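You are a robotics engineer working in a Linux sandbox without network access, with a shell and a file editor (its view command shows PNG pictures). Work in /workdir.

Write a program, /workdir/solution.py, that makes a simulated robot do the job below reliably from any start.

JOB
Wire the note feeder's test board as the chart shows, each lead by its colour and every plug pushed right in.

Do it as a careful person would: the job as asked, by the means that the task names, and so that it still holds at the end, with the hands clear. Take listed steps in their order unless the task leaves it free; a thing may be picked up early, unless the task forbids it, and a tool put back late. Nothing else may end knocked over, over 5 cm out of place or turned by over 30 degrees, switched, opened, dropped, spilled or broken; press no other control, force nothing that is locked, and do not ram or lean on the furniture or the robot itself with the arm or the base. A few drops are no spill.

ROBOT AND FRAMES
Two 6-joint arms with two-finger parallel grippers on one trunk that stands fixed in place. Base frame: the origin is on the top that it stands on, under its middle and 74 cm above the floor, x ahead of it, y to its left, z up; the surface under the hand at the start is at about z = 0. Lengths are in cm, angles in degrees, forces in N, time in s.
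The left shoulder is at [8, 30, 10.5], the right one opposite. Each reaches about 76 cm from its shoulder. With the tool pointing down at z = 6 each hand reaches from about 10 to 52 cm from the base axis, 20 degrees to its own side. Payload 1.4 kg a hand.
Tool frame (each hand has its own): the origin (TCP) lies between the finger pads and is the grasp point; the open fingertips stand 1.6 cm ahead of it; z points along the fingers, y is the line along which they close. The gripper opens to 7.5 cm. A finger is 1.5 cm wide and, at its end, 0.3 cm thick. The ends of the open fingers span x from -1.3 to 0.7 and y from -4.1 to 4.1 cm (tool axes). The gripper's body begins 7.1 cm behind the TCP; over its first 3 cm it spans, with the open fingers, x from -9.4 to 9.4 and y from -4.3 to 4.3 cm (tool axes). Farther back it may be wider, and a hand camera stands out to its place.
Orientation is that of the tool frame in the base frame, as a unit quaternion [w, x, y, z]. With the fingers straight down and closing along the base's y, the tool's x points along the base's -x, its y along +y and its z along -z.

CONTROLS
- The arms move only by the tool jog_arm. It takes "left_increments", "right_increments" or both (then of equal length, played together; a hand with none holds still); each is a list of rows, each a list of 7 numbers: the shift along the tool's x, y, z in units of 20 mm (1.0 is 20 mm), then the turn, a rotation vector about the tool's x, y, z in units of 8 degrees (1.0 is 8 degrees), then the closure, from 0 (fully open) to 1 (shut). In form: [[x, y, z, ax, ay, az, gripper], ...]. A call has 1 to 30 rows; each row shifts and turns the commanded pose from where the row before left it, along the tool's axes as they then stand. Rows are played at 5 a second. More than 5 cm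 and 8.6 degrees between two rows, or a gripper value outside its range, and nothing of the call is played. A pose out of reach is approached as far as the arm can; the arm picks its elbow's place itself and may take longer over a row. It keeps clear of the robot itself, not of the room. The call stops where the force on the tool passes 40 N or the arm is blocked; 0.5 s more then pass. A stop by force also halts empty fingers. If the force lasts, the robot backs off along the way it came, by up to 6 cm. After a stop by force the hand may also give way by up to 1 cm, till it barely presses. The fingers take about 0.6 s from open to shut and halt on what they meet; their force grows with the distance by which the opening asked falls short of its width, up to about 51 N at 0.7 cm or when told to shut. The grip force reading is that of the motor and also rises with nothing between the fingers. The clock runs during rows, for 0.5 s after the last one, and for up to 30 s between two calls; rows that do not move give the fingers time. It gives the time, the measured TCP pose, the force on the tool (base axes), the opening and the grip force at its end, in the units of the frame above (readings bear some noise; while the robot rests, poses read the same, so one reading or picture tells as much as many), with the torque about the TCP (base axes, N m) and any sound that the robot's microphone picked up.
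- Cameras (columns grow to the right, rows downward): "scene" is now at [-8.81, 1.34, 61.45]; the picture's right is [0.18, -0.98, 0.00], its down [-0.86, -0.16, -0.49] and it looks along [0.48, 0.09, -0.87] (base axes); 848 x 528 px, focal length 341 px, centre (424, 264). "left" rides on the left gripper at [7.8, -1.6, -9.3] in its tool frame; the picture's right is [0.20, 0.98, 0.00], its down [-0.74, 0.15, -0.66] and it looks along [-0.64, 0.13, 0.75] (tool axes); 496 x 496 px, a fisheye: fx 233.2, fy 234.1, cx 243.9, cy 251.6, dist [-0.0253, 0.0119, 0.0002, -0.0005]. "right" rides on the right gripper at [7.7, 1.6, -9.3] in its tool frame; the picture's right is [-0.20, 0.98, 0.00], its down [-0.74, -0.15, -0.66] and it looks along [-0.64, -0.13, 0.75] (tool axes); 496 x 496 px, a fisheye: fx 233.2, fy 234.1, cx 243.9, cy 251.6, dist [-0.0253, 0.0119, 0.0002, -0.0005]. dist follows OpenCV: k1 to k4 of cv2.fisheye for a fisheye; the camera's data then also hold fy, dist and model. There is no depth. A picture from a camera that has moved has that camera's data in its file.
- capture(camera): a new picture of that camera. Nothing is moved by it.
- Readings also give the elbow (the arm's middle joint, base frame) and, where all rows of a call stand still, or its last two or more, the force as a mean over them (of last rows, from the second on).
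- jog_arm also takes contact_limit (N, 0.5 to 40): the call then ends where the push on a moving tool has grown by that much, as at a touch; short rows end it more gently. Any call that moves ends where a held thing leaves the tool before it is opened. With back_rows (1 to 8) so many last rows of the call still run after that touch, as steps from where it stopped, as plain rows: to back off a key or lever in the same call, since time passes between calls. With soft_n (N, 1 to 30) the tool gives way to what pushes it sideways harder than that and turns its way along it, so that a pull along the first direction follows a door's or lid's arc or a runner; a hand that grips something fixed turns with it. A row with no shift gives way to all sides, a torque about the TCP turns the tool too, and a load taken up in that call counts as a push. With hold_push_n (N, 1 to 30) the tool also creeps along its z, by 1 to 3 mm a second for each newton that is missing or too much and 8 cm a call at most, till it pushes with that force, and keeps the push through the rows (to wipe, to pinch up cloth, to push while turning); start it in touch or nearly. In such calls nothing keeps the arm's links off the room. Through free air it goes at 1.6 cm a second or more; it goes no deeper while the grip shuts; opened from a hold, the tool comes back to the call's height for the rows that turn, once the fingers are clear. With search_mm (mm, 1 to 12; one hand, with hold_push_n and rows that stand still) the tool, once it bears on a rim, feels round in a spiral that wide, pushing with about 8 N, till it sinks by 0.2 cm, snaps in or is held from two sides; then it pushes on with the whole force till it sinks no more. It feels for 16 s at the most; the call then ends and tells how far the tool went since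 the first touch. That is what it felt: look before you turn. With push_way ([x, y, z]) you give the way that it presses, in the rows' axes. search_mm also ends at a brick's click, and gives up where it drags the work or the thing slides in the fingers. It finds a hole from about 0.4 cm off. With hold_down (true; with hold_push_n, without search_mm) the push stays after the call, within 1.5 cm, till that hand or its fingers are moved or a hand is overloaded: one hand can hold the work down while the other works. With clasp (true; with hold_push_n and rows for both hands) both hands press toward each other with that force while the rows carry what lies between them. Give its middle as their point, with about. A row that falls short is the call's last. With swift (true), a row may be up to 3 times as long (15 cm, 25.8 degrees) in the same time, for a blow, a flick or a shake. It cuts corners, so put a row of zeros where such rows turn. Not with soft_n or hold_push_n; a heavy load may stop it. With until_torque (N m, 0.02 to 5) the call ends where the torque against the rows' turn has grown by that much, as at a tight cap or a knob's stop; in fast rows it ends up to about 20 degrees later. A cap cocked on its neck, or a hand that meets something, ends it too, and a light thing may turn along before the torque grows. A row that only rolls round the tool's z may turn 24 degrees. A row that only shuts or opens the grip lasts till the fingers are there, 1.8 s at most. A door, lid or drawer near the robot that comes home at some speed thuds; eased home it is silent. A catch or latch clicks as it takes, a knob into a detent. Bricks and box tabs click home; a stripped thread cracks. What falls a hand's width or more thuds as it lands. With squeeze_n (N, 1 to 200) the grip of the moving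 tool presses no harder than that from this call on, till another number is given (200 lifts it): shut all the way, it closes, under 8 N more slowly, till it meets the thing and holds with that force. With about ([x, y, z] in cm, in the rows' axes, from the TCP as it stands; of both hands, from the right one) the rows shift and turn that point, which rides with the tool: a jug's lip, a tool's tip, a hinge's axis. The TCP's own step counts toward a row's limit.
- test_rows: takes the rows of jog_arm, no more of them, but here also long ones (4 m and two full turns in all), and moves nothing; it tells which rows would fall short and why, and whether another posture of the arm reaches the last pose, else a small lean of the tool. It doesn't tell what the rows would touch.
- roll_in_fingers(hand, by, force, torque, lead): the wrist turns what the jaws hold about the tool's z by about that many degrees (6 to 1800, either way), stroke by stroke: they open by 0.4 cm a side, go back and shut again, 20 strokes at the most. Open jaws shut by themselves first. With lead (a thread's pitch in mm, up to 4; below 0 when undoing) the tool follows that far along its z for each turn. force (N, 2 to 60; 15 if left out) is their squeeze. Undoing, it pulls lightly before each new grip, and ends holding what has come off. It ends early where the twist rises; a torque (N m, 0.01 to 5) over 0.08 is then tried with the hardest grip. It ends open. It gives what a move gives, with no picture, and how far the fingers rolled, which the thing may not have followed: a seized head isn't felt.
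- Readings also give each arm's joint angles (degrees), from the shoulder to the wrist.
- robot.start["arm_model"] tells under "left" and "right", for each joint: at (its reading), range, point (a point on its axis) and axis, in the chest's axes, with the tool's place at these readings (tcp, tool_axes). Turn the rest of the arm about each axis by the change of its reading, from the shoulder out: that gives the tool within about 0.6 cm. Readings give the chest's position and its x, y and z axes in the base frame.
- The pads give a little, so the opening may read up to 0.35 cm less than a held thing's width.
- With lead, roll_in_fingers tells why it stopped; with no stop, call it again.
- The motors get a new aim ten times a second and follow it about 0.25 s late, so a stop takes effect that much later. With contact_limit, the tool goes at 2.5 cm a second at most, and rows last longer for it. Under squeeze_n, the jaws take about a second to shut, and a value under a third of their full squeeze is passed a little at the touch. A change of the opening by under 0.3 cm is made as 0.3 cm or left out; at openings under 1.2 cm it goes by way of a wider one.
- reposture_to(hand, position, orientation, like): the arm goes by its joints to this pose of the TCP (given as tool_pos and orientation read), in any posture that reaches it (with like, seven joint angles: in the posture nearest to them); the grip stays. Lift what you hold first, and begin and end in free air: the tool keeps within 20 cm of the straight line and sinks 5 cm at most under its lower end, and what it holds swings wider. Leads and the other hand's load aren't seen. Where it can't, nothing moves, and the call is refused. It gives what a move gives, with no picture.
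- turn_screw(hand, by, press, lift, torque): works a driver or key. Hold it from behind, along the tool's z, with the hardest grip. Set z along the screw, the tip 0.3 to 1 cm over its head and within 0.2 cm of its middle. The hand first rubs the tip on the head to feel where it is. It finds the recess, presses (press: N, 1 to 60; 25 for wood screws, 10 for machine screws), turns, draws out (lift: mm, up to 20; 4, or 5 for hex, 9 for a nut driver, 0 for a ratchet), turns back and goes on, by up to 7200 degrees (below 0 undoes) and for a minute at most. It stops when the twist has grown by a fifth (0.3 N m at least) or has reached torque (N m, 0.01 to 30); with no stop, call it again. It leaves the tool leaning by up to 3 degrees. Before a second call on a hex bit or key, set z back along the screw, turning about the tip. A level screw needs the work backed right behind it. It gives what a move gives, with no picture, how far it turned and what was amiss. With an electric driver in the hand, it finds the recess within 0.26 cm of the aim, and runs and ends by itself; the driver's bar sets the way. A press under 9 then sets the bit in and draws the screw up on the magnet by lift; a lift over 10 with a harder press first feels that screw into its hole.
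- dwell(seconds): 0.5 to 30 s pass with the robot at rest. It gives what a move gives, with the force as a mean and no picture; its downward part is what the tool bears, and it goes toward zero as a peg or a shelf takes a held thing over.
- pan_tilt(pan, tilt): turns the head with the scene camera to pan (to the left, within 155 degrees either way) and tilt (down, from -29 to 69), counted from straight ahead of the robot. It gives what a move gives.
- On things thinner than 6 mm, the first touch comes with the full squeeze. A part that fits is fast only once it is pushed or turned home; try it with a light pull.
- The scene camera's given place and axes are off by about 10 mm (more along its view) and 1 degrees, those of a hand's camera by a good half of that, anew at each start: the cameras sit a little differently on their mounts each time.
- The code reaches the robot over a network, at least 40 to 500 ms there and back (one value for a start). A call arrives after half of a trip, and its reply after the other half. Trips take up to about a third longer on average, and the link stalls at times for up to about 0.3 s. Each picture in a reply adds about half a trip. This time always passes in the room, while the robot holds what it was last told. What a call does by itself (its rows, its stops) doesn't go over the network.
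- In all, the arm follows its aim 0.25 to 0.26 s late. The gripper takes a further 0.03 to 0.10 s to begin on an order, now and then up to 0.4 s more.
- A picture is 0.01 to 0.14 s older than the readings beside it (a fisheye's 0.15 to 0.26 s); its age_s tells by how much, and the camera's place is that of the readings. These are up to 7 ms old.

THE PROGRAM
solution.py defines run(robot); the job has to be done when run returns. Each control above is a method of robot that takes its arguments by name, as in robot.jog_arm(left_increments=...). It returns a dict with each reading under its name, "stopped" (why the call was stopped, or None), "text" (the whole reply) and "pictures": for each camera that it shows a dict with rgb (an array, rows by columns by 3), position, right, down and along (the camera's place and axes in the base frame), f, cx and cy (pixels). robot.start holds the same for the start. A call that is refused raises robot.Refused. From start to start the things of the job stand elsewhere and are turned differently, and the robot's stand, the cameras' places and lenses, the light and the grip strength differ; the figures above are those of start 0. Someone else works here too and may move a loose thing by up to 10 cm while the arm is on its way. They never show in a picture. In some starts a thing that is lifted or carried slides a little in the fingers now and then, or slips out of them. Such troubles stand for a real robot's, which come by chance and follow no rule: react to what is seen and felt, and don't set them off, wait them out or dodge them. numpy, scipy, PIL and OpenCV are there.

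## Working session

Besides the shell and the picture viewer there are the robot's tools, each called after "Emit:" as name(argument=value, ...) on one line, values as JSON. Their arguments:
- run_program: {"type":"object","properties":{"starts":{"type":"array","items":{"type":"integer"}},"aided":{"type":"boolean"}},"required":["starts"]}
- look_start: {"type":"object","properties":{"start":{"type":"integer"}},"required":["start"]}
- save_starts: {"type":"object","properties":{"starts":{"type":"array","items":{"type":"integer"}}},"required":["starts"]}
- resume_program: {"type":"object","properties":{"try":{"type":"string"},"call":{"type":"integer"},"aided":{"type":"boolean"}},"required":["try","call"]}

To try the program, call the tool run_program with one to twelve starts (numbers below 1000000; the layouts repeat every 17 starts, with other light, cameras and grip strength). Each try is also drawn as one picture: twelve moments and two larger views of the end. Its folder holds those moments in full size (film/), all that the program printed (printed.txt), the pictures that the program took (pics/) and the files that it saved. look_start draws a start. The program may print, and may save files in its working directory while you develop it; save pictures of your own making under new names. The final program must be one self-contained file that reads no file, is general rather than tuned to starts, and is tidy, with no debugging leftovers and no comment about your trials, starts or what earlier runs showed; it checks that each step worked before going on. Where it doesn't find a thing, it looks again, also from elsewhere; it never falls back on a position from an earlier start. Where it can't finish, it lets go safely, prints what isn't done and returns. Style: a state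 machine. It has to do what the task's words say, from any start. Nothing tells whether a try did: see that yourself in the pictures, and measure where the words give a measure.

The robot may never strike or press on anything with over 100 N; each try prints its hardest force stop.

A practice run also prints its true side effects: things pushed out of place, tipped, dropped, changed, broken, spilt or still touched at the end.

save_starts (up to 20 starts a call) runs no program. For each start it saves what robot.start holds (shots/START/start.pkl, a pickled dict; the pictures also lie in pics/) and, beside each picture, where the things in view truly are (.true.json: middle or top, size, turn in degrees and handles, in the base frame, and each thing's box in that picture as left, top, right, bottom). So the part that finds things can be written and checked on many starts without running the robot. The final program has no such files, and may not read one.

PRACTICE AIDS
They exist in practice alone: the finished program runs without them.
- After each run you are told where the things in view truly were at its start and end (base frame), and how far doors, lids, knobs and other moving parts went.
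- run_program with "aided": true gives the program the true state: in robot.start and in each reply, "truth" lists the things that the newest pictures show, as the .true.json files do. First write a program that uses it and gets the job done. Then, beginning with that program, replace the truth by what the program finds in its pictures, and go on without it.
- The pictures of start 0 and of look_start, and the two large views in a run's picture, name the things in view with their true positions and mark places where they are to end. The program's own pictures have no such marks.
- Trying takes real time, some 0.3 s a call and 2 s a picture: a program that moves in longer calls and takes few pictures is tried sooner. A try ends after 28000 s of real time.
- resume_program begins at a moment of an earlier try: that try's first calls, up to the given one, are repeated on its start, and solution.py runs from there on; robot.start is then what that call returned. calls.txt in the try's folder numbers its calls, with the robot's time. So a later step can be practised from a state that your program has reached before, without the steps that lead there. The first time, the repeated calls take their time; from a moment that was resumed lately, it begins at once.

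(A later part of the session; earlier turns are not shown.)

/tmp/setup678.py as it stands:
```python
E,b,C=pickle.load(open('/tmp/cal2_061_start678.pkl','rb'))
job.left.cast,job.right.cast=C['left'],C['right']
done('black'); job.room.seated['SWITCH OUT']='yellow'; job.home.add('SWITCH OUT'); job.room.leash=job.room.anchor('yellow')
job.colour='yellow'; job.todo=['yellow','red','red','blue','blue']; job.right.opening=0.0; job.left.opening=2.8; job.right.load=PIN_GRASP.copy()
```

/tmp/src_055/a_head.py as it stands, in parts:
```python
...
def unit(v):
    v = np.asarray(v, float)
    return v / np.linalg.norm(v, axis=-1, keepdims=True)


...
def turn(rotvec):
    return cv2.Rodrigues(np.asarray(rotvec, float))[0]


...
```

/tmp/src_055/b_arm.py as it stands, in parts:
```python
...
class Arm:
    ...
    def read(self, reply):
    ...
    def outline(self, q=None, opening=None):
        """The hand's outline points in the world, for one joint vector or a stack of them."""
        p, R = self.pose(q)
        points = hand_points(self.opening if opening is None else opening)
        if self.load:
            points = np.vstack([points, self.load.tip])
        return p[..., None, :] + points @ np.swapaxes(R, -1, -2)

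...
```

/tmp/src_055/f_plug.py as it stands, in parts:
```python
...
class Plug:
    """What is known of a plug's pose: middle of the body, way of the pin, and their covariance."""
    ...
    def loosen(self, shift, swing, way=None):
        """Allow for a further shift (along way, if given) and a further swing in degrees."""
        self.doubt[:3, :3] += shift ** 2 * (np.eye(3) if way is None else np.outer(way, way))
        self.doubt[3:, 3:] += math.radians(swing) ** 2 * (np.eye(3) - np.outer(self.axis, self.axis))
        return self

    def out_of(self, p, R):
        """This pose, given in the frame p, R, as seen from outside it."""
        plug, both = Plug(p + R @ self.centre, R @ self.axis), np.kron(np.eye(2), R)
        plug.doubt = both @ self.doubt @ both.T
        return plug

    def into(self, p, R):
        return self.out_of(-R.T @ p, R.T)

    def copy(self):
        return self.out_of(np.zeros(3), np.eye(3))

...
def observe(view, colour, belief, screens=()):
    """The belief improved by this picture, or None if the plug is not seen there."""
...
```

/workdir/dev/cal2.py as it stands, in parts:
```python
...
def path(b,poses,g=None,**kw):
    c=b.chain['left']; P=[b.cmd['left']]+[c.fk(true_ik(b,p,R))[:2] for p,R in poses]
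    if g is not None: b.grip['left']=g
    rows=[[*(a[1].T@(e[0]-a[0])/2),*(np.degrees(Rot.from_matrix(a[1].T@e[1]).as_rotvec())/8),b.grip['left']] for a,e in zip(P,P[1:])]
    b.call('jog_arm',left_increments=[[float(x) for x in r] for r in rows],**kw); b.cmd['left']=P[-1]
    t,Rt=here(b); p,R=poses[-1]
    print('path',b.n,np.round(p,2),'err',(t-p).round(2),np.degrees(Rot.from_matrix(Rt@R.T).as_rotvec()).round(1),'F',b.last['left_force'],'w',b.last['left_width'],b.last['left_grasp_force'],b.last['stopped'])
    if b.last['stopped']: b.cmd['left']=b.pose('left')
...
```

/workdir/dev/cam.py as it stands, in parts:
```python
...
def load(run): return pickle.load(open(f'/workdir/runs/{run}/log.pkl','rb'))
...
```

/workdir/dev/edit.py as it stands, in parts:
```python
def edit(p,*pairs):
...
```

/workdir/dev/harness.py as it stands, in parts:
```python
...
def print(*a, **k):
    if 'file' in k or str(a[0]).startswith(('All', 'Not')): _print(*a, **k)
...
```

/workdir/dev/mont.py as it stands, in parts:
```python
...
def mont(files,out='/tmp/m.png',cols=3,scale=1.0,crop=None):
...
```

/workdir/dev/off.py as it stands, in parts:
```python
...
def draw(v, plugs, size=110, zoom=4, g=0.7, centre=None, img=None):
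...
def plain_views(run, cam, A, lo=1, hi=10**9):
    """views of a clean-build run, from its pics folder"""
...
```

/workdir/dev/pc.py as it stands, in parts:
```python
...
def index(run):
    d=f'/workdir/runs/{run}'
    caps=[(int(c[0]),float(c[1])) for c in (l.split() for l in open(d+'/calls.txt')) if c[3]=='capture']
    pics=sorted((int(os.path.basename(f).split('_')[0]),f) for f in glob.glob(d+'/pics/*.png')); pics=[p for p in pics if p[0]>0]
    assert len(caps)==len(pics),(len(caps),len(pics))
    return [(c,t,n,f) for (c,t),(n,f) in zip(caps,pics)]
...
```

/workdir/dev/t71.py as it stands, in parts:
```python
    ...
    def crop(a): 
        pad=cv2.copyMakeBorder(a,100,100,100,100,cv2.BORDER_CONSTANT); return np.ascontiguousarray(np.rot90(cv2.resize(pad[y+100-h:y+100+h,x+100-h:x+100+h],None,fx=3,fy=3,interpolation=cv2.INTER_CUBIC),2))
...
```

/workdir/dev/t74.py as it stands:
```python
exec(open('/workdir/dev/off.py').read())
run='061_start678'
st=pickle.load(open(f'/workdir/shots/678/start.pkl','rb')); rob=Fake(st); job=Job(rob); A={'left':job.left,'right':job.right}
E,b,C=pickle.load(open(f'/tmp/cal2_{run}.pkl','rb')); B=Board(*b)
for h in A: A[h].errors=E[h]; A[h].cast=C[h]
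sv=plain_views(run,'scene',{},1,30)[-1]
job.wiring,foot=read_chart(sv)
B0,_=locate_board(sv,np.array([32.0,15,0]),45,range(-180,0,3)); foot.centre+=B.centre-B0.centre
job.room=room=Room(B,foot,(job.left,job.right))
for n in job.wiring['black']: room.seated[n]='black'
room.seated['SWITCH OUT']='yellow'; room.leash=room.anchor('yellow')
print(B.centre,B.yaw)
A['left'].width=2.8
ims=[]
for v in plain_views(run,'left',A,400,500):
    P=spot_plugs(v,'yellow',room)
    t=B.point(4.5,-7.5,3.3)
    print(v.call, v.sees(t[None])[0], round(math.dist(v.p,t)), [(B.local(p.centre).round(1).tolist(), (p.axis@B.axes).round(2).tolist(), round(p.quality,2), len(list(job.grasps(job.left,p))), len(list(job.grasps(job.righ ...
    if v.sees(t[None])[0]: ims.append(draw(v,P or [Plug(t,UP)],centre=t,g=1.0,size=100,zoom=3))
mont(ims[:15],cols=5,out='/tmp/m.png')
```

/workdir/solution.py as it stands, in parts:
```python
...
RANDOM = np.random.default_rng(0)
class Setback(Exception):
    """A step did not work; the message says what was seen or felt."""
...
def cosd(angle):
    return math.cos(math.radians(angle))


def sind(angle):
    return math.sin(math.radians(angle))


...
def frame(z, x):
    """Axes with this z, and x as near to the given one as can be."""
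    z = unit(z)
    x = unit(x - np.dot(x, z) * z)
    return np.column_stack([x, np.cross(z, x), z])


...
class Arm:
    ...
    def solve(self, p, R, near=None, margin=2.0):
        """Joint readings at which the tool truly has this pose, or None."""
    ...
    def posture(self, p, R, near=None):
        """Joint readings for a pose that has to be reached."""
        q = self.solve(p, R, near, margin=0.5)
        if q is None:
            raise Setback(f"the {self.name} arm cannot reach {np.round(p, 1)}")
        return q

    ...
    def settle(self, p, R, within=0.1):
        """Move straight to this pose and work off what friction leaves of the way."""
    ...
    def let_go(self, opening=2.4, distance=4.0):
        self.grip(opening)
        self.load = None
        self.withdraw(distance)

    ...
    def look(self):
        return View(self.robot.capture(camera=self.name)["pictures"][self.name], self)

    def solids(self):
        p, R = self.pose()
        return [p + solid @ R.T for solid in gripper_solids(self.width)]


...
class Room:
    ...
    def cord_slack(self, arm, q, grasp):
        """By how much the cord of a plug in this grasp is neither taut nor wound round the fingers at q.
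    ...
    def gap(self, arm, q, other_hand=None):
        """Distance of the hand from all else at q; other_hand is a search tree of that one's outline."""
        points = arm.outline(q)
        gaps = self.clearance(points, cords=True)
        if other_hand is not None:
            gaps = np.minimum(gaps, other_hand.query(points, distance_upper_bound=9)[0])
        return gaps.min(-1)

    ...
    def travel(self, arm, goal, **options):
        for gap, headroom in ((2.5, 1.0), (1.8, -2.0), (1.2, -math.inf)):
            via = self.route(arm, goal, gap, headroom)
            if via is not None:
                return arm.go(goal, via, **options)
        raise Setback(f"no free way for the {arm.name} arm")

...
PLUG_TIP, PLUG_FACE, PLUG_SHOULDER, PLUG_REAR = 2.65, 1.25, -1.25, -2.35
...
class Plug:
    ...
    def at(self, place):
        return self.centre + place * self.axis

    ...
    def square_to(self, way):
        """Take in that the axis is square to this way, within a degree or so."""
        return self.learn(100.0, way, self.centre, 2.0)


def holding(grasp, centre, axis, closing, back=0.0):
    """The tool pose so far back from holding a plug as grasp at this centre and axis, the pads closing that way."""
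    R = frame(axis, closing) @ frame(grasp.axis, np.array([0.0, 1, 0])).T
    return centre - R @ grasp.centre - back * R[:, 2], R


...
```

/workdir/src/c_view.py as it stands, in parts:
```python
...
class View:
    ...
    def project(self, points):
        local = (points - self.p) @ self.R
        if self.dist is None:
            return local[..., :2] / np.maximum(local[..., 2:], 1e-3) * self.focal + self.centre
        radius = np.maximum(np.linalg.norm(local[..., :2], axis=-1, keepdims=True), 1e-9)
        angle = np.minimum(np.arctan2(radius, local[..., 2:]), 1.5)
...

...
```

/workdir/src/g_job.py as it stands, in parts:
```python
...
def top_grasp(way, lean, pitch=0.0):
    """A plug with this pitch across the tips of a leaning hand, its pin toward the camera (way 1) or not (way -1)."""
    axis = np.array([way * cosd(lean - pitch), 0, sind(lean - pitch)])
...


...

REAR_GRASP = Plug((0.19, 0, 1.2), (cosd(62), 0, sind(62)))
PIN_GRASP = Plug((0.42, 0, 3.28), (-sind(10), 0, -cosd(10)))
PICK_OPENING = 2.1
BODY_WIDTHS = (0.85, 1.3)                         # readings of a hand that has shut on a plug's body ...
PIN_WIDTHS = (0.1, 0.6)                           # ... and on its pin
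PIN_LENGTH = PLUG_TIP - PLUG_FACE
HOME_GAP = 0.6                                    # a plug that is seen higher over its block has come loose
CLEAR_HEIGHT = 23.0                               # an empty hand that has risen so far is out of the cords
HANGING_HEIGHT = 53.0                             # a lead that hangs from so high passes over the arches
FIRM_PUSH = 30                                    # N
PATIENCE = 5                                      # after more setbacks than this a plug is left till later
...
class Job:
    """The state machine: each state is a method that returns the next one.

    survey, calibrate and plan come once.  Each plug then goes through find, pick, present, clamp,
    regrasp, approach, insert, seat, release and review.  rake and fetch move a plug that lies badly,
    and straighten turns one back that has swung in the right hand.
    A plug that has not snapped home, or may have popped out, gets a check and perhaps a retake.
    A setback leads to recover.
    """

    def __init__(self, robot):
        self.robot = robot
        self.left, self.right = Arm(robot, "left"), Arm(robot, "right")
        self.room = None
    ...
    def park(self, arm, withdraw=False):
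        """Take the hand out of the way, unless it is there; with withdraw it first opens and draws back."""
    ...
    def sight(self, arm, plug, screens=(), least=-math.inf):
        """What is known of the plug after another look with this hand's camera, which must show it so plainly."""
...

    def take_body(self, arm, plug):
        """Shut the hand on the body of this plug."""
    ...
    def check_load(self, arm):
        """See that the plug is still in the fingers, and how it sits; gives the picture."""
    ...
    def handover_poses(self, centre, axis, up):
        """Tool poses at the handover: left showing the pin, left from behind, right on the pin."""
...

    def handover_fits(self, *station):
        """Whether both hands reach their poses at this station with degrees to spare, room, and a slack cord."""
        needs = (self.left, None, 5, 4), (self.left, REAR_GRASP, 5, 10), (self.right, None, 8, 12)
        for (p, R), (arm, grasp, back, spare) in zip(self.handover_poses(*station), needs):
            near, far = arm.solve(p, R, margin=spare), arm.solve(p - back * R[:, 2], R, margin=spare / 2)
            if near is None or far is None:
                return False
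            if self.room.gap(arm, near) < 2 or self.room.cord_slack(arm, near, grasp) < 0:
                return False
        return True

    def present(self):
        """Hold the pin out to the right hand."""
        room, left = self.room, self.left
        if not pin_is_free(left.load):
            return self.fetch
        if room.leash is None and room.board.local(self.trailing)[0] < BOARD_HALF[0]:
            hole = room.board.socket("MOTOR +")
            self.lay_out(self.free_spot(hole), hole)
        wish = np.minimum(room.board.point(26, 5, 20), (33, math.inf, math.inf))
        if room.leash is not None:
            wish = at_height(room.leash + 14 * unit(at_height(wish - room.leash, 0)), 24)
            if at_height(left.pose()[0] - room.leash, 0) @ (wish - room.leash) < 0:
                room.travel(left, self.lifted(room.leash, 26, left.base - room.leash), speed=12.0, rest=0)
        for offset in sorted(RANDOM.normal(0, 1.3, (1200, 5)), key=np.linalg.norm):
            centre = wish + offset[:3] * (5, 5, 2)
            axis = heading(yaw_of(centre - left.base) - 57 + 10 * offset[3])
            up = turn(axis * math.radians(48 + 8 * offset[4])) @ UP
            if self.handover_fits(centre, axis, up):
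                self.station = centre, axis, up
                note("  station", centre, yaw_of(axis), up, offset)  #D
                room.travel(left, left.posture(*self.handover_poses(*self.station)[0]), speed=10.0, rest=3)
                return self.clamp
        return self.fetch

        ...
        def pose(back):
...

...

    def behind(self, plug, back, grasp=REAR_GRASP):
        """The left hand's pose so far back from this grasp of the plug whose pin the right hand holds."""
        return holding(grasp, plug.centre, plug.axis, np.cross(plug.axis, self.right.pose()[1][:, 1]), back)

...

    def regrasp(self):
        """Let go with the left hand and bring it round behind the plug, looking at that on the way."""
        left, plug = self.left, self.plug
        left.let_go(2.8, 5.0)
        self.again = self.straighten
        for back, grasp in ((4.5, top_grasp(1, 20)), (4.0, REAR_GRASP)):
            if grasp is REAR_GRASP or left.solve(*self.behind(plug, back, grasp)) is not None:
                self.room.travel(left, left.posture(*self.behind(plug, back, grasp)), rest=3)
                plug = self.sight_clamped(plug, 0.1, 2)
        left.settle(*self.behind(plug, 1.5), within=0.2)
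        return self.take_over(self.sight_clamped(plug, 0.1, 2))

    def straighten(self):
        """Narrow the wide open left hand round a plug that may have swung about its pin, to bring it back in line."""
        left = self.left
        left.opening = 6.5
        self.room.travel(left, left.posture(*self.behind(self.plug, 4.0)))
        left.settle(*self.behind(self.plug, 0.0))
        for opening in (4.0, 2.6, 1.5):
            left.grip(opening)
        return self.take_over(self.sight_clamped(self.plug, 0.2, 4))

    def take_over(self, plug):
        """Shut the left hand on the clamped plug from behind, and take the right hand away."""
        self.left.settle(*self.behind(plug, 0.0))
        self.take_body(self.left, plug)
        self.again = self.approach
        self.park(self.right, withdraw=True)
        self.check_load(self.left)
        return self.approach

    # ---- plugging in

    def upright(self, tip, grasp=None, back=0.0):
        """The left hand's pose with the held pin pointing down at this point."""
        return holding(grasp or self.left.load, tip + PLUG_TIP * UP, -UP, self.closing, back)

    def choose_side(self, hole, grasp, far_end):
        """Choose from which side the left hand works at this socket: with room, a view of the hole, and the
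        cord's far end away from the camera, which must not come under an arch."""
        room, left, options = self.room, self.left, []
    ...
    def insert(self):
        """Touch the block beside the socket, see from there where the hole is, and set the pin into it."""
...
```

```bash
cd /workdir; head -60 runs/062_start678/notes.txt | cut -c1-200; cat runs/062_start678/calls.txt | sed -n 330,350p
```

```text
STATE dev_start yellow None call 0 t 557.0
    observe 1 yellow [0.4  0.23 0.45] 42 [-0.55 -0.37 -0.46] [ 2.55  1.38 -4.05]
SETBACK dev_start the left camera does not show the yellow plug where it was
STATE recover yellow None call 1 t 557.0
STATE straighten yellow None call 7 t 564.5
      settle [ 0.44  0.47  0.12 -0.2  -0.07 -0.15] [-0.21  0.1  -0.34  0.85 -0.07 -0.63] [ 0.06 -0.04 -0.03]
    observe 14 yellow [0.37 0.23 0.38] 36 [ 0.03 -0.08 -0.24] [-7.77 -4.19 11.11]
SETBACK straighten the left camera does not show the yellow plug where it was
STATE recover yellow None call 14 t 574.5
STATE fetch yellow None call 19 t 581.8
SETBACK fetch there is no free spot to lay the plug down
STATE recover yellow None call 19 t 581.8
STATE straighten yellow None call 21 t 585.4
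      settle [ 0.38 -0.42  0.4  -1.13  0.55  1.23] [ 0.02  0.72 -0.44  0.29 -0.24 -0.49] [-0.1  -0.04 -0.03]
      settle [ 0.02  0.72 -0.44  0.29 -0.24 -0.49] [-0.42  0.02 -0.35 -0.18  0.1   0.31] [-0.13 -0.24 -0.22]
      settle [-0.42  0.02 -0.35 -0.18  0.1   0.31] [ 0.04 -0.04 -0.1  -0.18  0.1   0.31] [-0.05 -0.02 -0.09]
    observe 30 yellow [0.5  0.35 0.36] 44 [ 0.01  0.21 -0.03] [-5.39 -2.72  6.78]
SETBACK straighten the left camera does not show the yellow plug where it was
STATE recover yellow None call 30 t 597.3
STATE fetch yellow None call 35 t 604.4
SETBACK fetch there is no free spot to lay the plug down
STATE recover yellow None call 35 t 604.4
STATE straighten yellow None call 37 t 607.9
      settle [ 0.42  0.28  0.25 -1.46  0.45  1.11] [ 0.04  0.04 -0.29  0.68  0.17 -0.3 ] [ 0.02  0.02 -0.01]
    observe 44 yellow [0.51 0.35 0.39] 42 [-0.07  0.18 -0.04] [-5.8  -2.96  5.61]
SETBACK straighten the left camera does not show the yellow plug where it was
STATE recover yellow None call 44 t 618.0
STATE fetch yellow None call 49 t 626.2
SETBACK fetch there is no free spot to lay the plug down
STATE recover yellow None call 51 t 630.7
STATE review yellow None call 57 t 639.1
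STATE find yellow None call 57 t 639.1
    board 0.31 0.27 [ 1.78 -0.28  0.  ]
    observe 59 red [0.98 0.85 0.69] 44 [ 0.21 -0.04  0.11] [-0.    4.11  2.04]
    observe 59 red [0.95 0.87 0.66] 44 [-0.01  0.    0.03] [0.13 0.73 4.65]
    observe 59 red [0.52 0.49 0.28] 40 [-0.05  0.08  0.08] [-1.1  -6.21 -5.93]
  look_over left [40.32  3.33  0.  ] 59 {'red': [([33.0, 8.0, 0.7], 2.01), ([33.3, 10.7, 0.6], 1.96)]}
    board 0.17 0.15 [ 1.48 -0.23  0.  ]
    observe 61 red [0.96 0.87 0.74] 44 [-0.07  0.04 -0.01] [ 0.   -3.76  1.42]
    observe 61 red [0.92 0.9  0.78] 44 [-0.03 -0.02  0.02] [1.37 2.47 2.38]
    observe 61 red [0.49 0.4  0.44] 44 [-0.18 -0.37  0.06] [-0.   -3.48 11.54]
    observe 61 red [0.45 0.42 0.21] 42 [ 0.14  0.13 -0.13] [-2.3  -6.31  4.63]
    observe 61 red [0.47 0.43 0.26] 44 [0.1  0.18 0.07] [-1.06 -6.01 -2.68]
    observe 61 red [0.4  0.38 0.31] 44 [ 0.02 -0.25 -0.01] [-0.19 -1.06  0.85]
  look_over left [33.01  8.01  0.65] 61 {'red': [([33.1, 8.0, 0.6], 2.0), ([33.5, 10.4, 1.8], 1.96)]}
STATE pick red None call 61 t 648.9
  pick left [33.12  8.04  0.58] [1.   0.03 0.01] -1 0 172.82 cost -0.25 False
    observe 65 red [0.97 0.92 0.82] 40 [-0.09 -0.19  0.58] [-0.09  2.93 -0.55]
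    belief left [33.18  7.88  0.97] [ 1.    0.02 -0.03] truth None
    observe 67 red [0.92 0.86 0.83] 38 [-0.24 -0.13  0.16] [ 0.02 -3.02 -1.78]
    belief left [33.41  7.86  0.63] [ 1. -0.  0.] truth None
    down [-0.04  0.06  0.3 ] [ 0.5 -0.9  6.8]
    observe 73 red [0.82 0.73 0.64] 20 [0.03 0.06 0.04] [-0.01 -1.79 -1.25]
    observe 73 red [0.82 0.73 0.64] 20 [0.02 0.06 0.04] [-0.01 -1.78 -1.23]
    load [-0.79  0.02  1.26] 172.77 -0.02 width 1.09 quality 0.31 0.31
STATE present red None call 73 t 663.3
  station [31.71  8.31 19.76] -97.99 [-0.7   0.1   0.71] [-0.26  0.14 -0.12 -0.08 -0.42]
STATE clamp red None call 74 t 667.8
    observe 76 red [0.92 0.75 0.71] 20 [0.02 0.   0.02] [ 0.07 -0.01 -0.88]
    observe 76 red [0.92 0.75 0.71] 20 [0.01 0.01 0.03] [ 0.04 -0.01 -0.87]
330 548.2 s jog_arm
331 549.2 s jog_arm
332 550.5 s jog_arm
333 557.0 s jog_arm
334 557.1 s capture
335 558.1 s jog_arm
336 558.8 s jog_arm
337 559.6 s jog_arm
338 560.5 s jog_arm
339 561.4 s reposture_to
340 564.5 s jog_arm
341 568.8 s jog_arm
342 570.5 s jog_arm
343 571.7 s jog_arm
344 572.6 s jog_arm
345 573.6 s jog_arm
346 574.5 s jog_arm
347 574.6 s capture
348 575.5 s jog_arm
349 576.3 s jog_arm
350 577.2 s jog_arm
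```

```bash
cd /workdir; ls runs/062_start678/pics | head -20; python3 - <<'EOF'
import sys,glob,os,numpy as np; sys.path.insert(0,'dev'); from mont import mont
from PIL import Image
fs=sorted(glob.glob('runs/062_start678/pics/*_left.png'),key=lambda f:int(os.path.basename(f).split('_')[0]))
fs=[f for f in fs if int(os.path.basename(f).split('_')[0])>=376][:4]; print(fs)
ims=[np.array(Image.open(f).convert('RGB').rotate(180).crop((100,60,400,400)).resize((600,680),Image.LANCZOS)) for f in fs]
mont(ims,cols=2,out='/tmp/m.png')
EOF
```

```text
377_left.json
377_left.png
390_left.json
390_left.png
407_left.json
407_left.png
421_left.json
421_left.png
437_left.json
437_left.png
439_left.json
439_left.png
444_left.json
444_left.png
446_left.json
446_left.png
452_left.json
452_left.png
455_left.json
455_left.png
['runs/062_start678/pics/377_left.png', 'runs/062_start678/pics/390_left.png', 'runs/062_start678/pics/407_left.png', 'runs/062_start678/pics/421_left.png']
```

View /tmp/m.png

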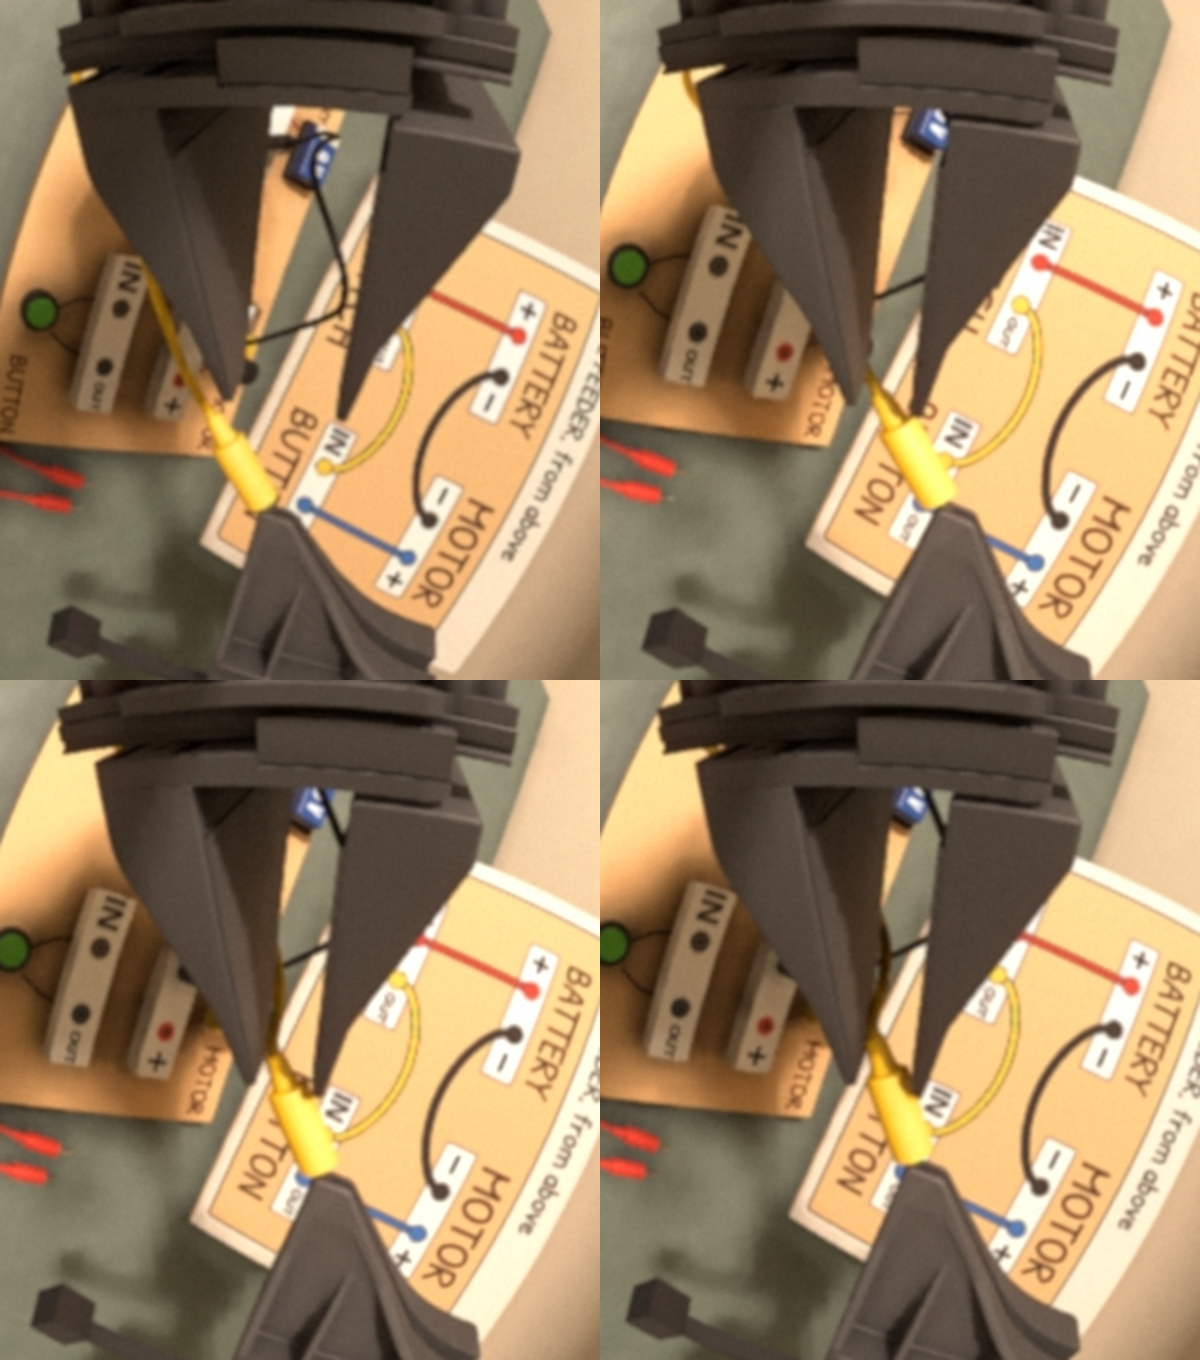

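```bash
cd /workdir; cat > dev/t83.py <<'EOF'
exec(open('/workdir/dev/t74.py').read().split("ims=[]")[0])
def note(*a): print(*[np.round(x,2) if not isinstance(x,(str,type(None))) else x for x in a])
L,Rr=A['left'],A['right']
V=plain_views(run,'left',L,376,389)
def wide(v,g):
    best=None; n=globals()['note']; globals()['note']=lambda *a:None
    for ang in range(-45,46,15):
        for d in (0,1,2):
            ax=turn(v.R[:,2]*math.radians(ang))@g.axis; p=observe(v,'yellow',Plug(g.centre+d*unit(g.centre-v.p),ax,0.7,10))
            if p and (best is None or p.quality>best.quality): best=p
    globals()['note']=n; return best
p,R=L.pose(V[0].q); g=REAR_GRASP.copy(); g.centre=g.centre+(0,0,4); g=g.out_of(p,R); print('belief',g.centre,g.axis)
P=wide(V[0],g); print(P.centre,P.axis,P.quality)
for v in V[1:]+V: P=observe(v,'yellow',P.loosen(0.1,2)); print(v.call,P.centre,P.axis,P.quality)
print('in left frame at 376',P.into(p,R).centre,P.into(p,R).axis, 'nominal',REAR_GRASP.centre+(0,0,4),REAR_GRASP.axis)
L.width=1.1
ims=[]
for v in plain_views(run,'left',L,355,360):
    p,R=L.pose(v.q); print(v.call,'true(after) in left',P.into(p,R).centre,P.into(p,R).axis,' belief in left',g.into(p,R).centre,g.into(p,R).axis)
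    if v.call==360: ims.append(draw(v,[g,P],g=0.8))
Rr.width=2.2
for v in plain_views(run,'right',Rr,364,367):
    p,R=Rr.pose(v.q); print(v.call,'true(after) in right',P.into(p,R).centre,P.into(p,R).axis,' belief in right',g.into(p,R).centre,g.into(p,R).axis)
    ims.append(draw(v,[g,P],g=0.8))
log=pickle.load(open('/workdir/runs/062_start678/log.pkl','rb')); r=log[0][2]
for a in (L,Rr): a.read(r); a.q=a.reading
p,R=Rr.pose(); print('clamped: true in right',P.into(p,R).centre,P.into(p,R).axis,'width',Rr.width,'force',Rr.force,' belief in right',g.into(p,R).centre,g.into(p,R).axis, 'nominal',PIN_GRASP.centre,PIN_GRASP.axis)
v=V[0]; im=np.rot90(draw(v,[P],g=0.9),2).copy(); c=v.project(P.centre).round()
for x in (v.project(Rr.outline(opening=Rr.width))-c+55.5)*4: cv2.circle(im,tuple(x.round().astype(int)),2,(255,0,0),-1)
ims.append(np.rot90(im,2).copy())
mont(ims,cols=4,out='/tmp/m.png')
EOF
python3 dev/t83.py
```

```text
[32.77 32.52  0.  ] -81.20356019309293Traceback (most recent call last):
  File "/workdir/dev/t83.py", line 4, in <module>
    V=plain_views(run,'left',L,376,389)
  File "<string>", line 70, in plain_views
AttributeError: 'Arm' object has no attribute 'get'
```

View /tmp/m.png

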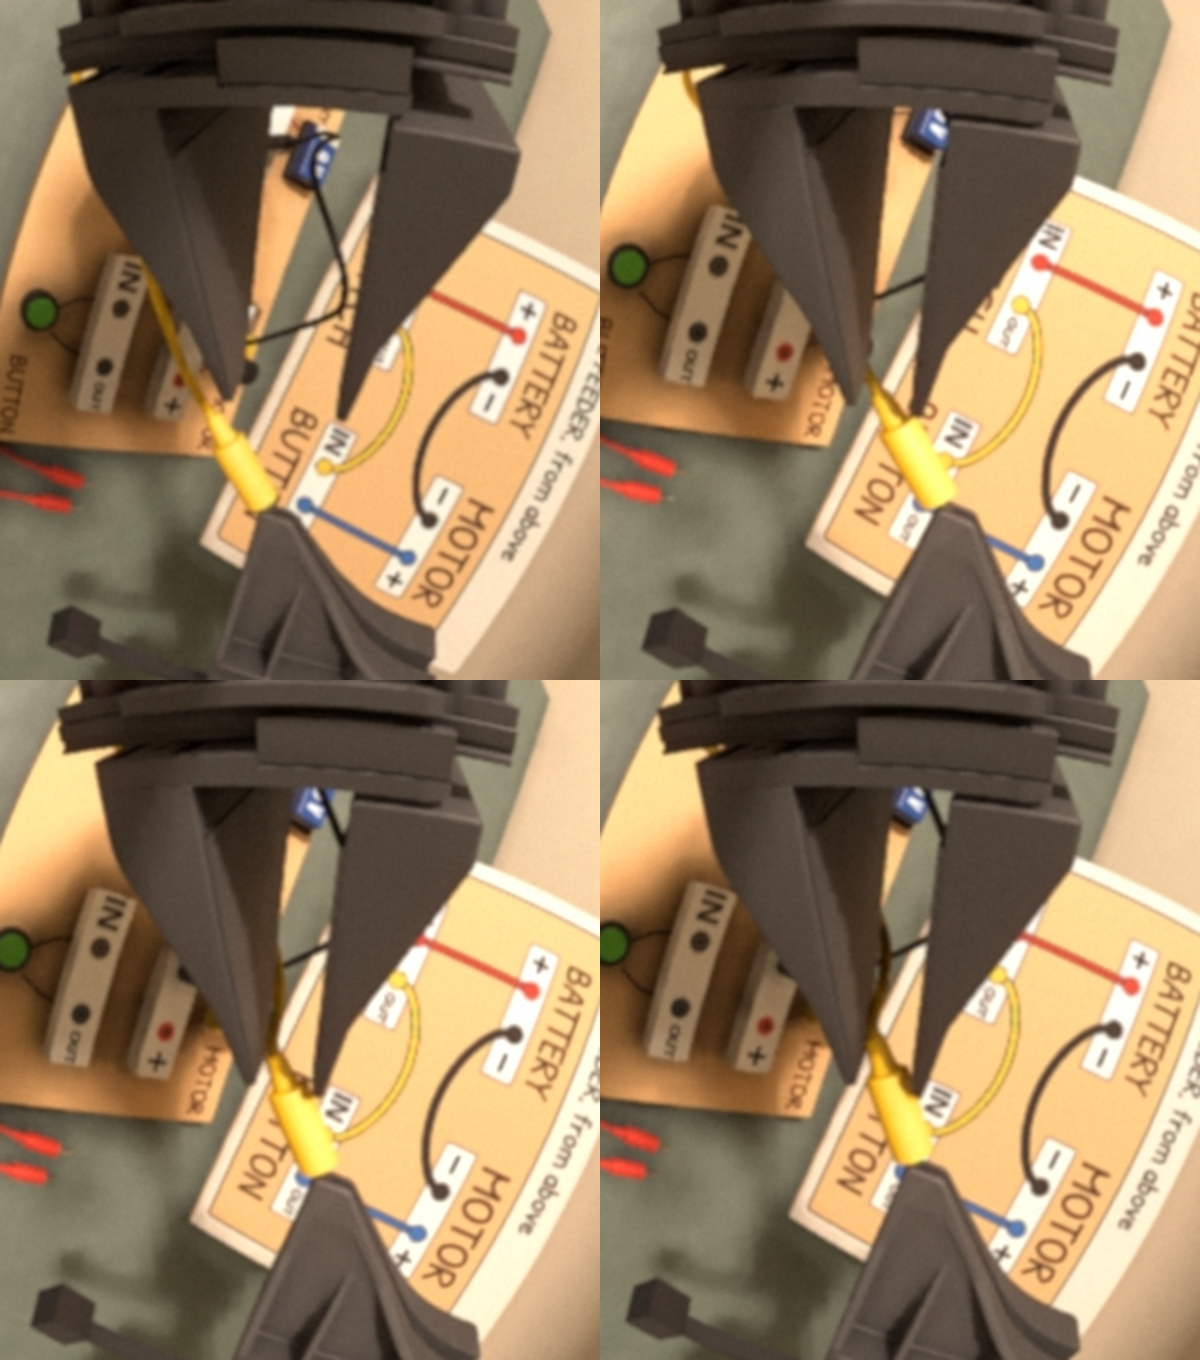

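```bash
cd /workdir; sed -i "s/plain_views(run,'left',L,/plain_views(run,'left',A,/; s/plain_views(run,'right',Rr,/plain_views(run,'right',A,/" dev/t83.py; python3 dev/t83.py
```

```text
[32.77 32.52  0.  ] -81.20356019309293
belief [31.03 24.15 22.86] [ 0.47 -0.88 -0.01]
[30.73 23.   21.57] [ 0.79 -0.6   0.1 ] 0.587659703747479
    observe 380 yellow [0.93 0.9  0.55] 37 [-0.06  0.07  0.11] [-0.41 -0.06  2.78]
380 [30.66 23.07 21.68] [ 0.81 -0.57  0.12] 0.4977034891002071
    observe 389 yellow [0.92 0.9  0.56] 40 [ 0.06 -0.14  0.01] [ 0.91  1.06 -1.15]
389 [30.5  23.03 21.88] [ 0.8  -0.59  0.11] 0.49853521216748004
    observe 376 yellow [0.9  0.87 0.67] 40 [ 0.16  0.   -0.23] [ 0.66  0.83 -0.43]
376 [30.52 23.08 21.78] [ 0.8  -0.59  0.1 ] 0.5866211436912385
    observe 380 yellow [0.92 0.9  0.55] 37 [ 0.12 -0.01 -0.07] [-0.48 -0.24  2.39]
380 [30.51 23.11 21.82] [ 0.82 -0.57  0.11] 0.49830299661244154
    observe 389 yellow [0.92 0.89 0.56] 40 [ 0.13 -0.16 -0.07] [ 1.    1.2  -1.23]
389 [30.41 23.06 21.96] [ 0.8  -0.59  0.11] 0.5007340112138265
in left frame at 376 [0.72 1.37 5.69] [ 0.2  -0.37  0.91] nominal [0.19 0.   5.2 ] [0.47 0.   0.88]
355 true(after) in left [ 27.74 -17.34 -16.25] [ 0.12 -0.99 -0.11]  belief in left [ 26.48 -17.34 -17.16] [ 0.54 -0.84  0.01]
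360 true(after) in left [-1.27 -1.45  0.95] [-0.8   0.37  0.48]  belief in left [-0.54 -0.08  1.02] [-0.97  0.    0.26]
364 true(after) in right [1.81 0.28 6.56] [-0.52 -0.28 -0.81]  belief in right [0.59 0.05 7.48] [-0.18 -0.03 -0.98]
367 true(after) in right [1.88 0.29 4.53] [-0.52 -0.28 -0.81]  belief in right [0.66 0.07 5.45] [-0.18 -0.03 -0.98]
clamped: true in right [1.53 0.24 2.94] [-0.51 -0.26 -0.82] width 0.2 force [-0.8 -0.9  0.3]  belief in right [0.29 0.02 3.83] [-0.16 -0.01 -0.99] nominal [0.42 0.   3.28] [-0.17  0.   -0.98]
```

```bash
cd /workdir; cat > dev/t84.py <<'EOF'
exec(open('/workdir/dev/t83.py').read().split("p,R=L.pose(V[0].q)")[0])
log=pickle.load(open('/workdir/runs/062_start678/log.pkl','rb'))
ims=[]
for v,i in zip(plain_views('062_start678','left',A,377,421),(1,14,30,44)):
    r=log[i-1][2]
    for a in (L,Rr): a.read(r); a.q=a.reading
    p,R=L.pose(v.q); g=REAR_GRASP.copy(); g.centre=g.centre+(0,0,4*(i==1)); g=g.out_of(p,R); v.width=L.width
    P=wide(v,g); P=observe(v,'yellow',P.loosen(0.4,8)); print(v.call,'world',P.centre,P.axis,round(P.quality,2),'left frame',P.into(p,R).centre,P.into(p,R).axis,'width',L.width,'right',Rr.pose()[0],Rr.width,'in right',P.into(*Rr.pose()).centre,P.into(*Rr.pose()).axis,L.force)
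    ims.append(draw(v,[g,P],g=0.9))
mont(ims,cols=4,out='/tmp/m.png')
EOF
python3 dev/t84.py
```

```text
[32.77 32.52  0.  ] -81.20356019309293
    observe 377 yellow [0.85 0.82 0.66] 40 [ 0.32 -0.14 -0.3 ] [1.05 1.49 0.46]
377 world [30.74 22.98 21.61] [ 0.78 -0.6   0.17] 0.54 left frame [0.42 1.51 6.09] [ 0.25 -0.4   0.88] width 2.81 right [32.64 20.68 22.57] 0.2 in right [ 1.59 -0.19  2.7 ] [-0.54 -0.19 -0.82] [0.6 0.  0.7]
    observe 390 yellow [0.84 0.8  0.51] 40 [ 0.52 -0.14 -0.38] [1.16 2.24 0.89]
390 world [32.73 22.6  22.6 ] [ 0.82 -0.52  0.23] 0.41 left frame [ 1.18 -1.15  2.96] [ 0.24 -0.51  0.83] width 1.52 right [34.71 20.48 23.14] 0.2 in right [1.52 0.34 2.51] [-0.67 -0.25 -0.7 ] [-2.2  1.7 -0.2]
    observe 407 yellow [0.9  0.86 0.44] 40 [ 0.92 -0.18 -0.65] [-0.71  0.31  3.39]
407 world [32.43 23.07 22.85] [ 0.77 -0.6   0.22] 0.38 left frame [ 0.91 -0.71  2.85] [ 0.29 -0.43  0.85] width 1.56 right [34.13 20.64 23.3 ] 0.2 in right [1.21 0.08 2.74] [-0.61 -0.19 -0.77] [-0.4 -0.6 -3.5]
    observe 421 yellow [0.8  0.78 0.53] 40 [ 0.85 -0.19 -0.69] [1.51 1.98 1.44]
421 world [31.56 23.18 23.13] [ 0.75 -0.65  0.12] 0.41 left frame [ 1.12 -0.58  1.86] [ 0.27 -0.32  0.91] width 1.52 right [33.81 20.74 23.17] 0.2 in right [1.23 0.68 3.02] [-0.5  -0.22 -0.84] [-0.7  0.5  0.5]
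```

View /tmp/m.png

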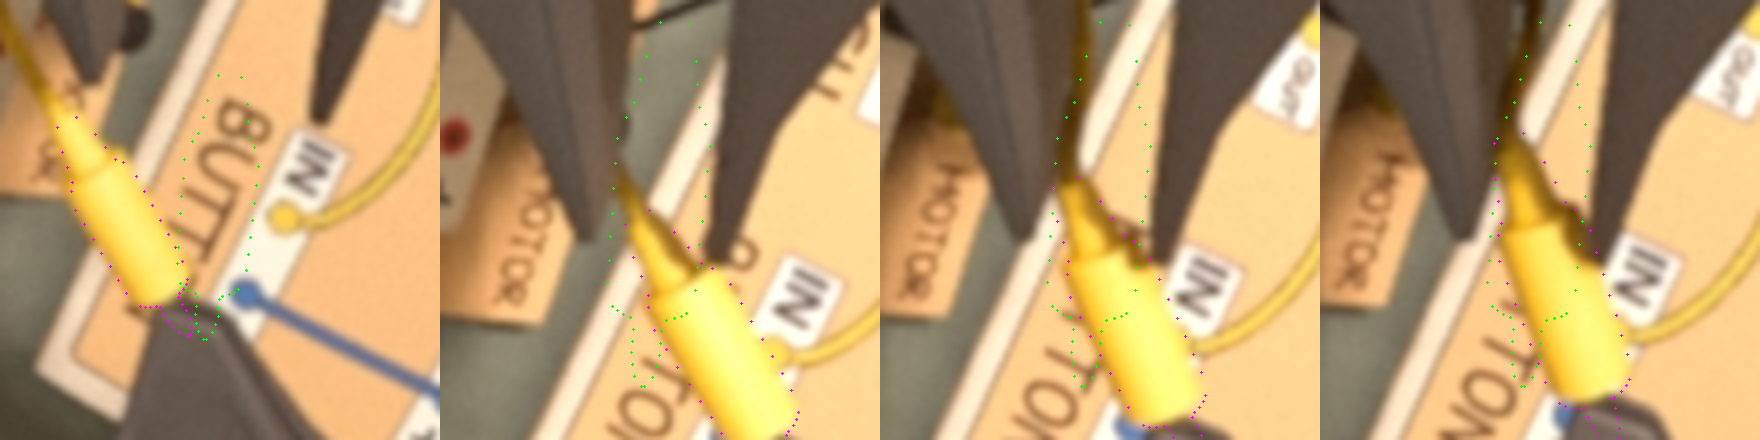

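```bash
cd /workdir; python3 dev/t83.py > /dev/null; python3 - <<'EOF'
import pickle,numpy as np
log=pickle.load(open('/workdir/runs/062_start678/log.pkl','rb'))
for i,(n,kw,r) in enumerate(log[:20]):
    if 'right_tool_pos' in r: print(i,n,list(kw)[:1],r['right_tool_pos'],r['right_force'],r['left_tool_pos'],r['left_width'],r['left_force'])
EOF
```

```text
0 start [] [30.46, 20.3, 24.58] [-0.8, -0.9, 0.3] [27.52, 27.38, 24.55] 2.81 [0.6, 0.0, 0.7]
2 jog_arm ['left_increments'] [30.47, 20.3, 24.58] [-1.1, -1.6, 0.2] [27.52, 27.38, 24.54] 2.81 [-0.3, 0.2, 1.0]
3 jog_arm ['right_increments'] [30.48, 20.3, 24.58] [-2.0, -1.4, -0.2] [27.52, 27.38, 24.54] 2.81 [1.0, -0.6, 0.9]
4 jog_arm ['left_increments'] [30.48, 20.3, 24.58] [-2.1, -0.9, -0.4] [27.51, 27.37, 24.58] 2.42 [0.0, -0.5, 0.4]
5 jog_arm ['left_increments'] [30.49, 20.3, 24.59] [-1.1, -0.8, -0.6] [26.32, 28.44, 24.95] 2.42 [0.3, -2.5, -2.2]
6 reposture_to ['hand'] [30.49, 20.3, 24.59] [-1.2, -1.2, 0.8] [26.35, 28.43, 24.92] 2.42 [0.0, 0.4, 0.3]
7 jog_arm ['left_increments'] [30.51, 20.3, 24.59] [-1.6, -0.9, 0.3] [23.25, 53.8, 16.35] 2.42 [1.4, 0.7, 2.5]
8 jog_arm ['left_increments'] [30.55, 20.3, 24.61] [-0.8, -1.8, -0.2] [27.52, 27.4, 24.59] 6.47 [-0.3, -0.4, 0.8]
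9 jog_arm ['left_increments'] [31.49, 19.84, 24.6] [1.6, -3.3, -0.3] [30.37, 25.0, 23.42] 6.47 [-1.8, 2.9, 2.1]
10 jog_arm ['left_increments'] [31.52, 19.83, 24.59] [1.6, -2.9, 0.8] [30.48, 24.82, 23.21] 6.47 [-2.3, 3.5, 3.2]
11 jog_arm ['left_increments'] [32.02, 19.97, 24.88] [0.8, -2.5, 0.2] [30.53, 24.9, 22.66] 3.98 [-2.7, 3.3, 1.3]
12 jog_arm ['left_increments'] [32.26, 20.0, 25.06] [0.9, -2.1, 0.7] [30.52, 24.84, 22.41] 2.57 [-2.6, 1.6, -0.4]
13 jog_arm ['left_increments'] [32.47, 20.04, 25.22] [0.9, -2.7, 0.7] [30.52, 24.82, 22.21] 1.52 [-2.2, 1.7, -0.2]
15 jog_arm ['left_increments'] [32.47, 20.04, 25.23] [1.6, -2.9, -0.4] [30.52, 24.81, 22.21] 1.52 [-2.0, 2.9, -0.9]
16 jog_arm ['right_increments'] [32.47, 20.04, 25.24] [1.5, -3.4, 0.4] [30.52, 24.81, 22.2] 1.52 [-2.3, 2.2, -0.1]
17 jog_arm ['left_increments'] [32.28, 20.01, 25.16] [1.1, -3.0, 1.0] [30.46, 24.73, 22.34] 2.42 [-2.6, 1.4, 0.0]
18 jog_arm ['left_increments'] [31.23, 20.36, 25.06] [-0.2, -1.0, 1.2] [27.55, 27.21, 23.43] 2.42 [0.7, -2.9, -2.5]
19 jog_arm ['left_increments'] [31.21, 20.37, 25.05] [-0.8, -1.0, -0.4] [23.15, 53.82, 16.63] 2.42 [-2.9, -4.9, -3.1]
```

View /tmp/m.png

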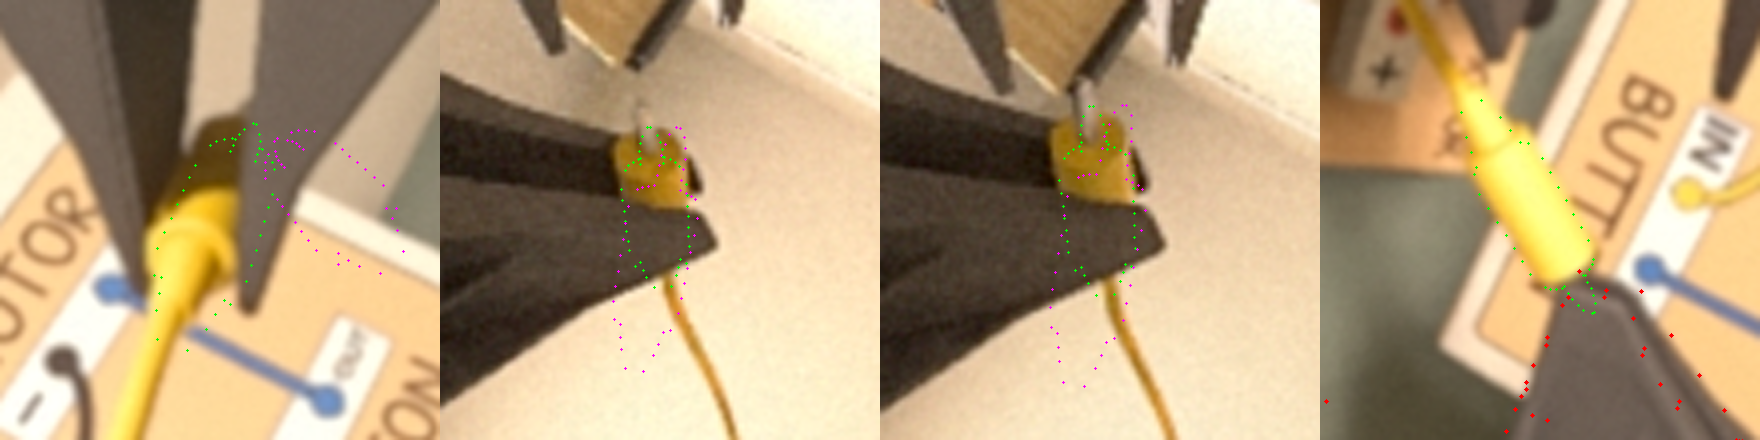

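```bash
cd /workdir; python3 - <<'EOF'
import sys; sys.path.insert(0,'/workdir/dev'); from edit import edit
s=open('src/g_job.py').read()
old=s[s.index('    def behind(self'):s.index('    # ---- plugging in')]
new='''    def regrasp(self):
        """Let go with the left hand and take the body again from behind."""
        left, right, plug = self.left, self.right, self.plug.copy()
        up = frame(plug.axis, right.pose()[1][:, 1])[:, 0]
        left.let_go(2.8, 5.0)
        self.again = self.realign
        for grasp, back in ((top_grasp(1, 20), 4.5), (REAR_GRASP, 4.0), (REAR_GRASP, 1.5)):
            if grasp is not REAR_GRASP and left.solve(*from_behind(plug, up, back, grasp)) is None:
                continue
            if back > 3:
                self.room.travel(left, left.posture(*from_behind(plug, up, back, grasp)), rest=3)
            else:
                left.settle(*from_behind(plug, up, back, grasp), within=0.2)
            plug = self.sight(left, plug.loosen(0.1, 2).square_to(up), right.solids(), least=PLAIN)
        left.settle(*from_behind(plug, up))
        self.take_body(left, plug)
        self.again = self.approach
        self.park(right, withdraw=True)
        self.check_load(left)
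        return self.approach

    def realign(self):
        """See how the plug has swung about its pin, and turn the right hand till the left one can get behind it."""
        left, right = self.left, self.right
        p, R = right.pose()
        self.room.travel(left, left.posture(*from_behind(self.plug, R[:, 1], 4.0)), rest=3)
        view, pin = left.look(), self.plug.at(PIN_MIDDLE)
        axes = [unit(self.plug.axis + R @ (x, y, 0)) for x in np.linspace(-1, 1, 9) for y in (-0.3, 0, 0.3)]
        fits = (observe(view, self.colour, Plug(pin - PIN_MIDDLE * axis, axis, 0.6, 8), right.solids()) for axis in axes)
        plug = max(filter(None, fits), key=lambda fit: fit.quality, default=None)
        if plug is None or plug.quality < PLAIN:
            raise Setback(f"the {self.colour} plug is not seen in the right hand")
        right.load = plug.into(p, R)
        note("    swung", right.load.centre, right.load.axis, plug.quality)  #D
        self.park(left, withdraw=True)
        for offset in sorted(RANDOM.normal(0, 1, (1500, 6)), key=np.linalg.norm):
            turned = turn(0.35 * offset[:3]) @ R
            pose = plug.centre + 2 * offset[3:] - turned @ right.load.centre, turned
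            behind = from_behind(right.load.out_of(*pose), turned[:, 1])
            if self.fits(left, *behind, 5, 10, REAR_GRASP) and self.fits(right, *pose, 4, 4):
                note("    turned", offset)  #D
                self.room.travel(right, right.posture(*pose), speed=8.0, rest=3)
                self.plug = right.load.out_of(*right.pose()).loosen(0.4, 4)
                return self.regrasp
        raise Setback("the right hand cannot hold the plug out to the left one")

'''
old2=s[s.index('    def handover_fits(self'):s.index('    def present(self')]
new2='''    def fits(self, arm, p, R, back, spare, grasp=None):
        """Whether the hand reaches this pose from so far back, with degrees to spare, room, and a slack cord."""
        near, far = arm.solve(p, R, margin=spare), arm.solve(p - back * R[:, 2], R, margin=spare / 2)
        if near is None or far is None:
            return False
        return self.room.gap(arm, near) >= 2 and self.room.cord_slack(arm, near, grasp) >= 0

    def handover_fits(self, *station):
        showing, behind, clamping = self.handover_poses(*station)
        return (self.fits(self.left, *showing, 5, 4) and self.fits(self.left, *behind, 5, 10, REAR_GRASP)
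                and self.fits(self.right, *clamping, 8, 12))

'''
edit('g_job.py',(old,new),(old2,new2),
('and straighten turns one back that has swung in the right hand.','and realign turns one back that has swung in the right hand.'),
('''REAR_GRASP = Plug((0.19, 0, 1.2), (cosd(62), 0, sind(62)))
PIN_GRASP = Plug((0.42, 0, 3.28), (-sind(10), 0, -cosd(10)))
''','''REAR_GRASP = Plug((0.19, 0, 1.2), (cosd(62), 0, sind(62)))
PIN_GRASP = Plug((0.42, 0, 3.28), (-sind(10), 0, -cosd(10)))


def from_behind(plug, up, back=0.0, grasp=REAR_GRASP):
    """The tool pose so far back from this grasp of a clamped plug, with the camera on that side of it."""
    return holding(grasp, plug.centre, plug.axis, np.cross(plug.axis, up), back)


'''),
('''PIN_LENGTH = PLUG_TIP - PLUG_FACE
''','''PIN_LENGTH = PLUG_TIP - PLUG_FACE
PIN_MIDDLE = PLUG_FACE + PIN_LENGTH / 2
PLAIN = 0.15                                      # a clamped plug that is matched less well is not as believed
'''))
EOF
python3 dev/mkjob.py 061_start678 "$(cat /tmp/setup678.py)" "left.aim_known = right.aim_known = False
g = REAR_GRASP.copy(); g.centre = g.centre + (0, 0, 4.0)
self.plug = g.out_of(*left.pose()).loosen(0.2, 4)
self.again = self.realign
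self.sight(left, self.plug.copy(), right.solids(), least=PLAIN)
return None" > /tmp/res.txt; bash dev/build.sh MORE=1; cat /tmp/res.txt >> solution.py
```

```text
(no output)
```

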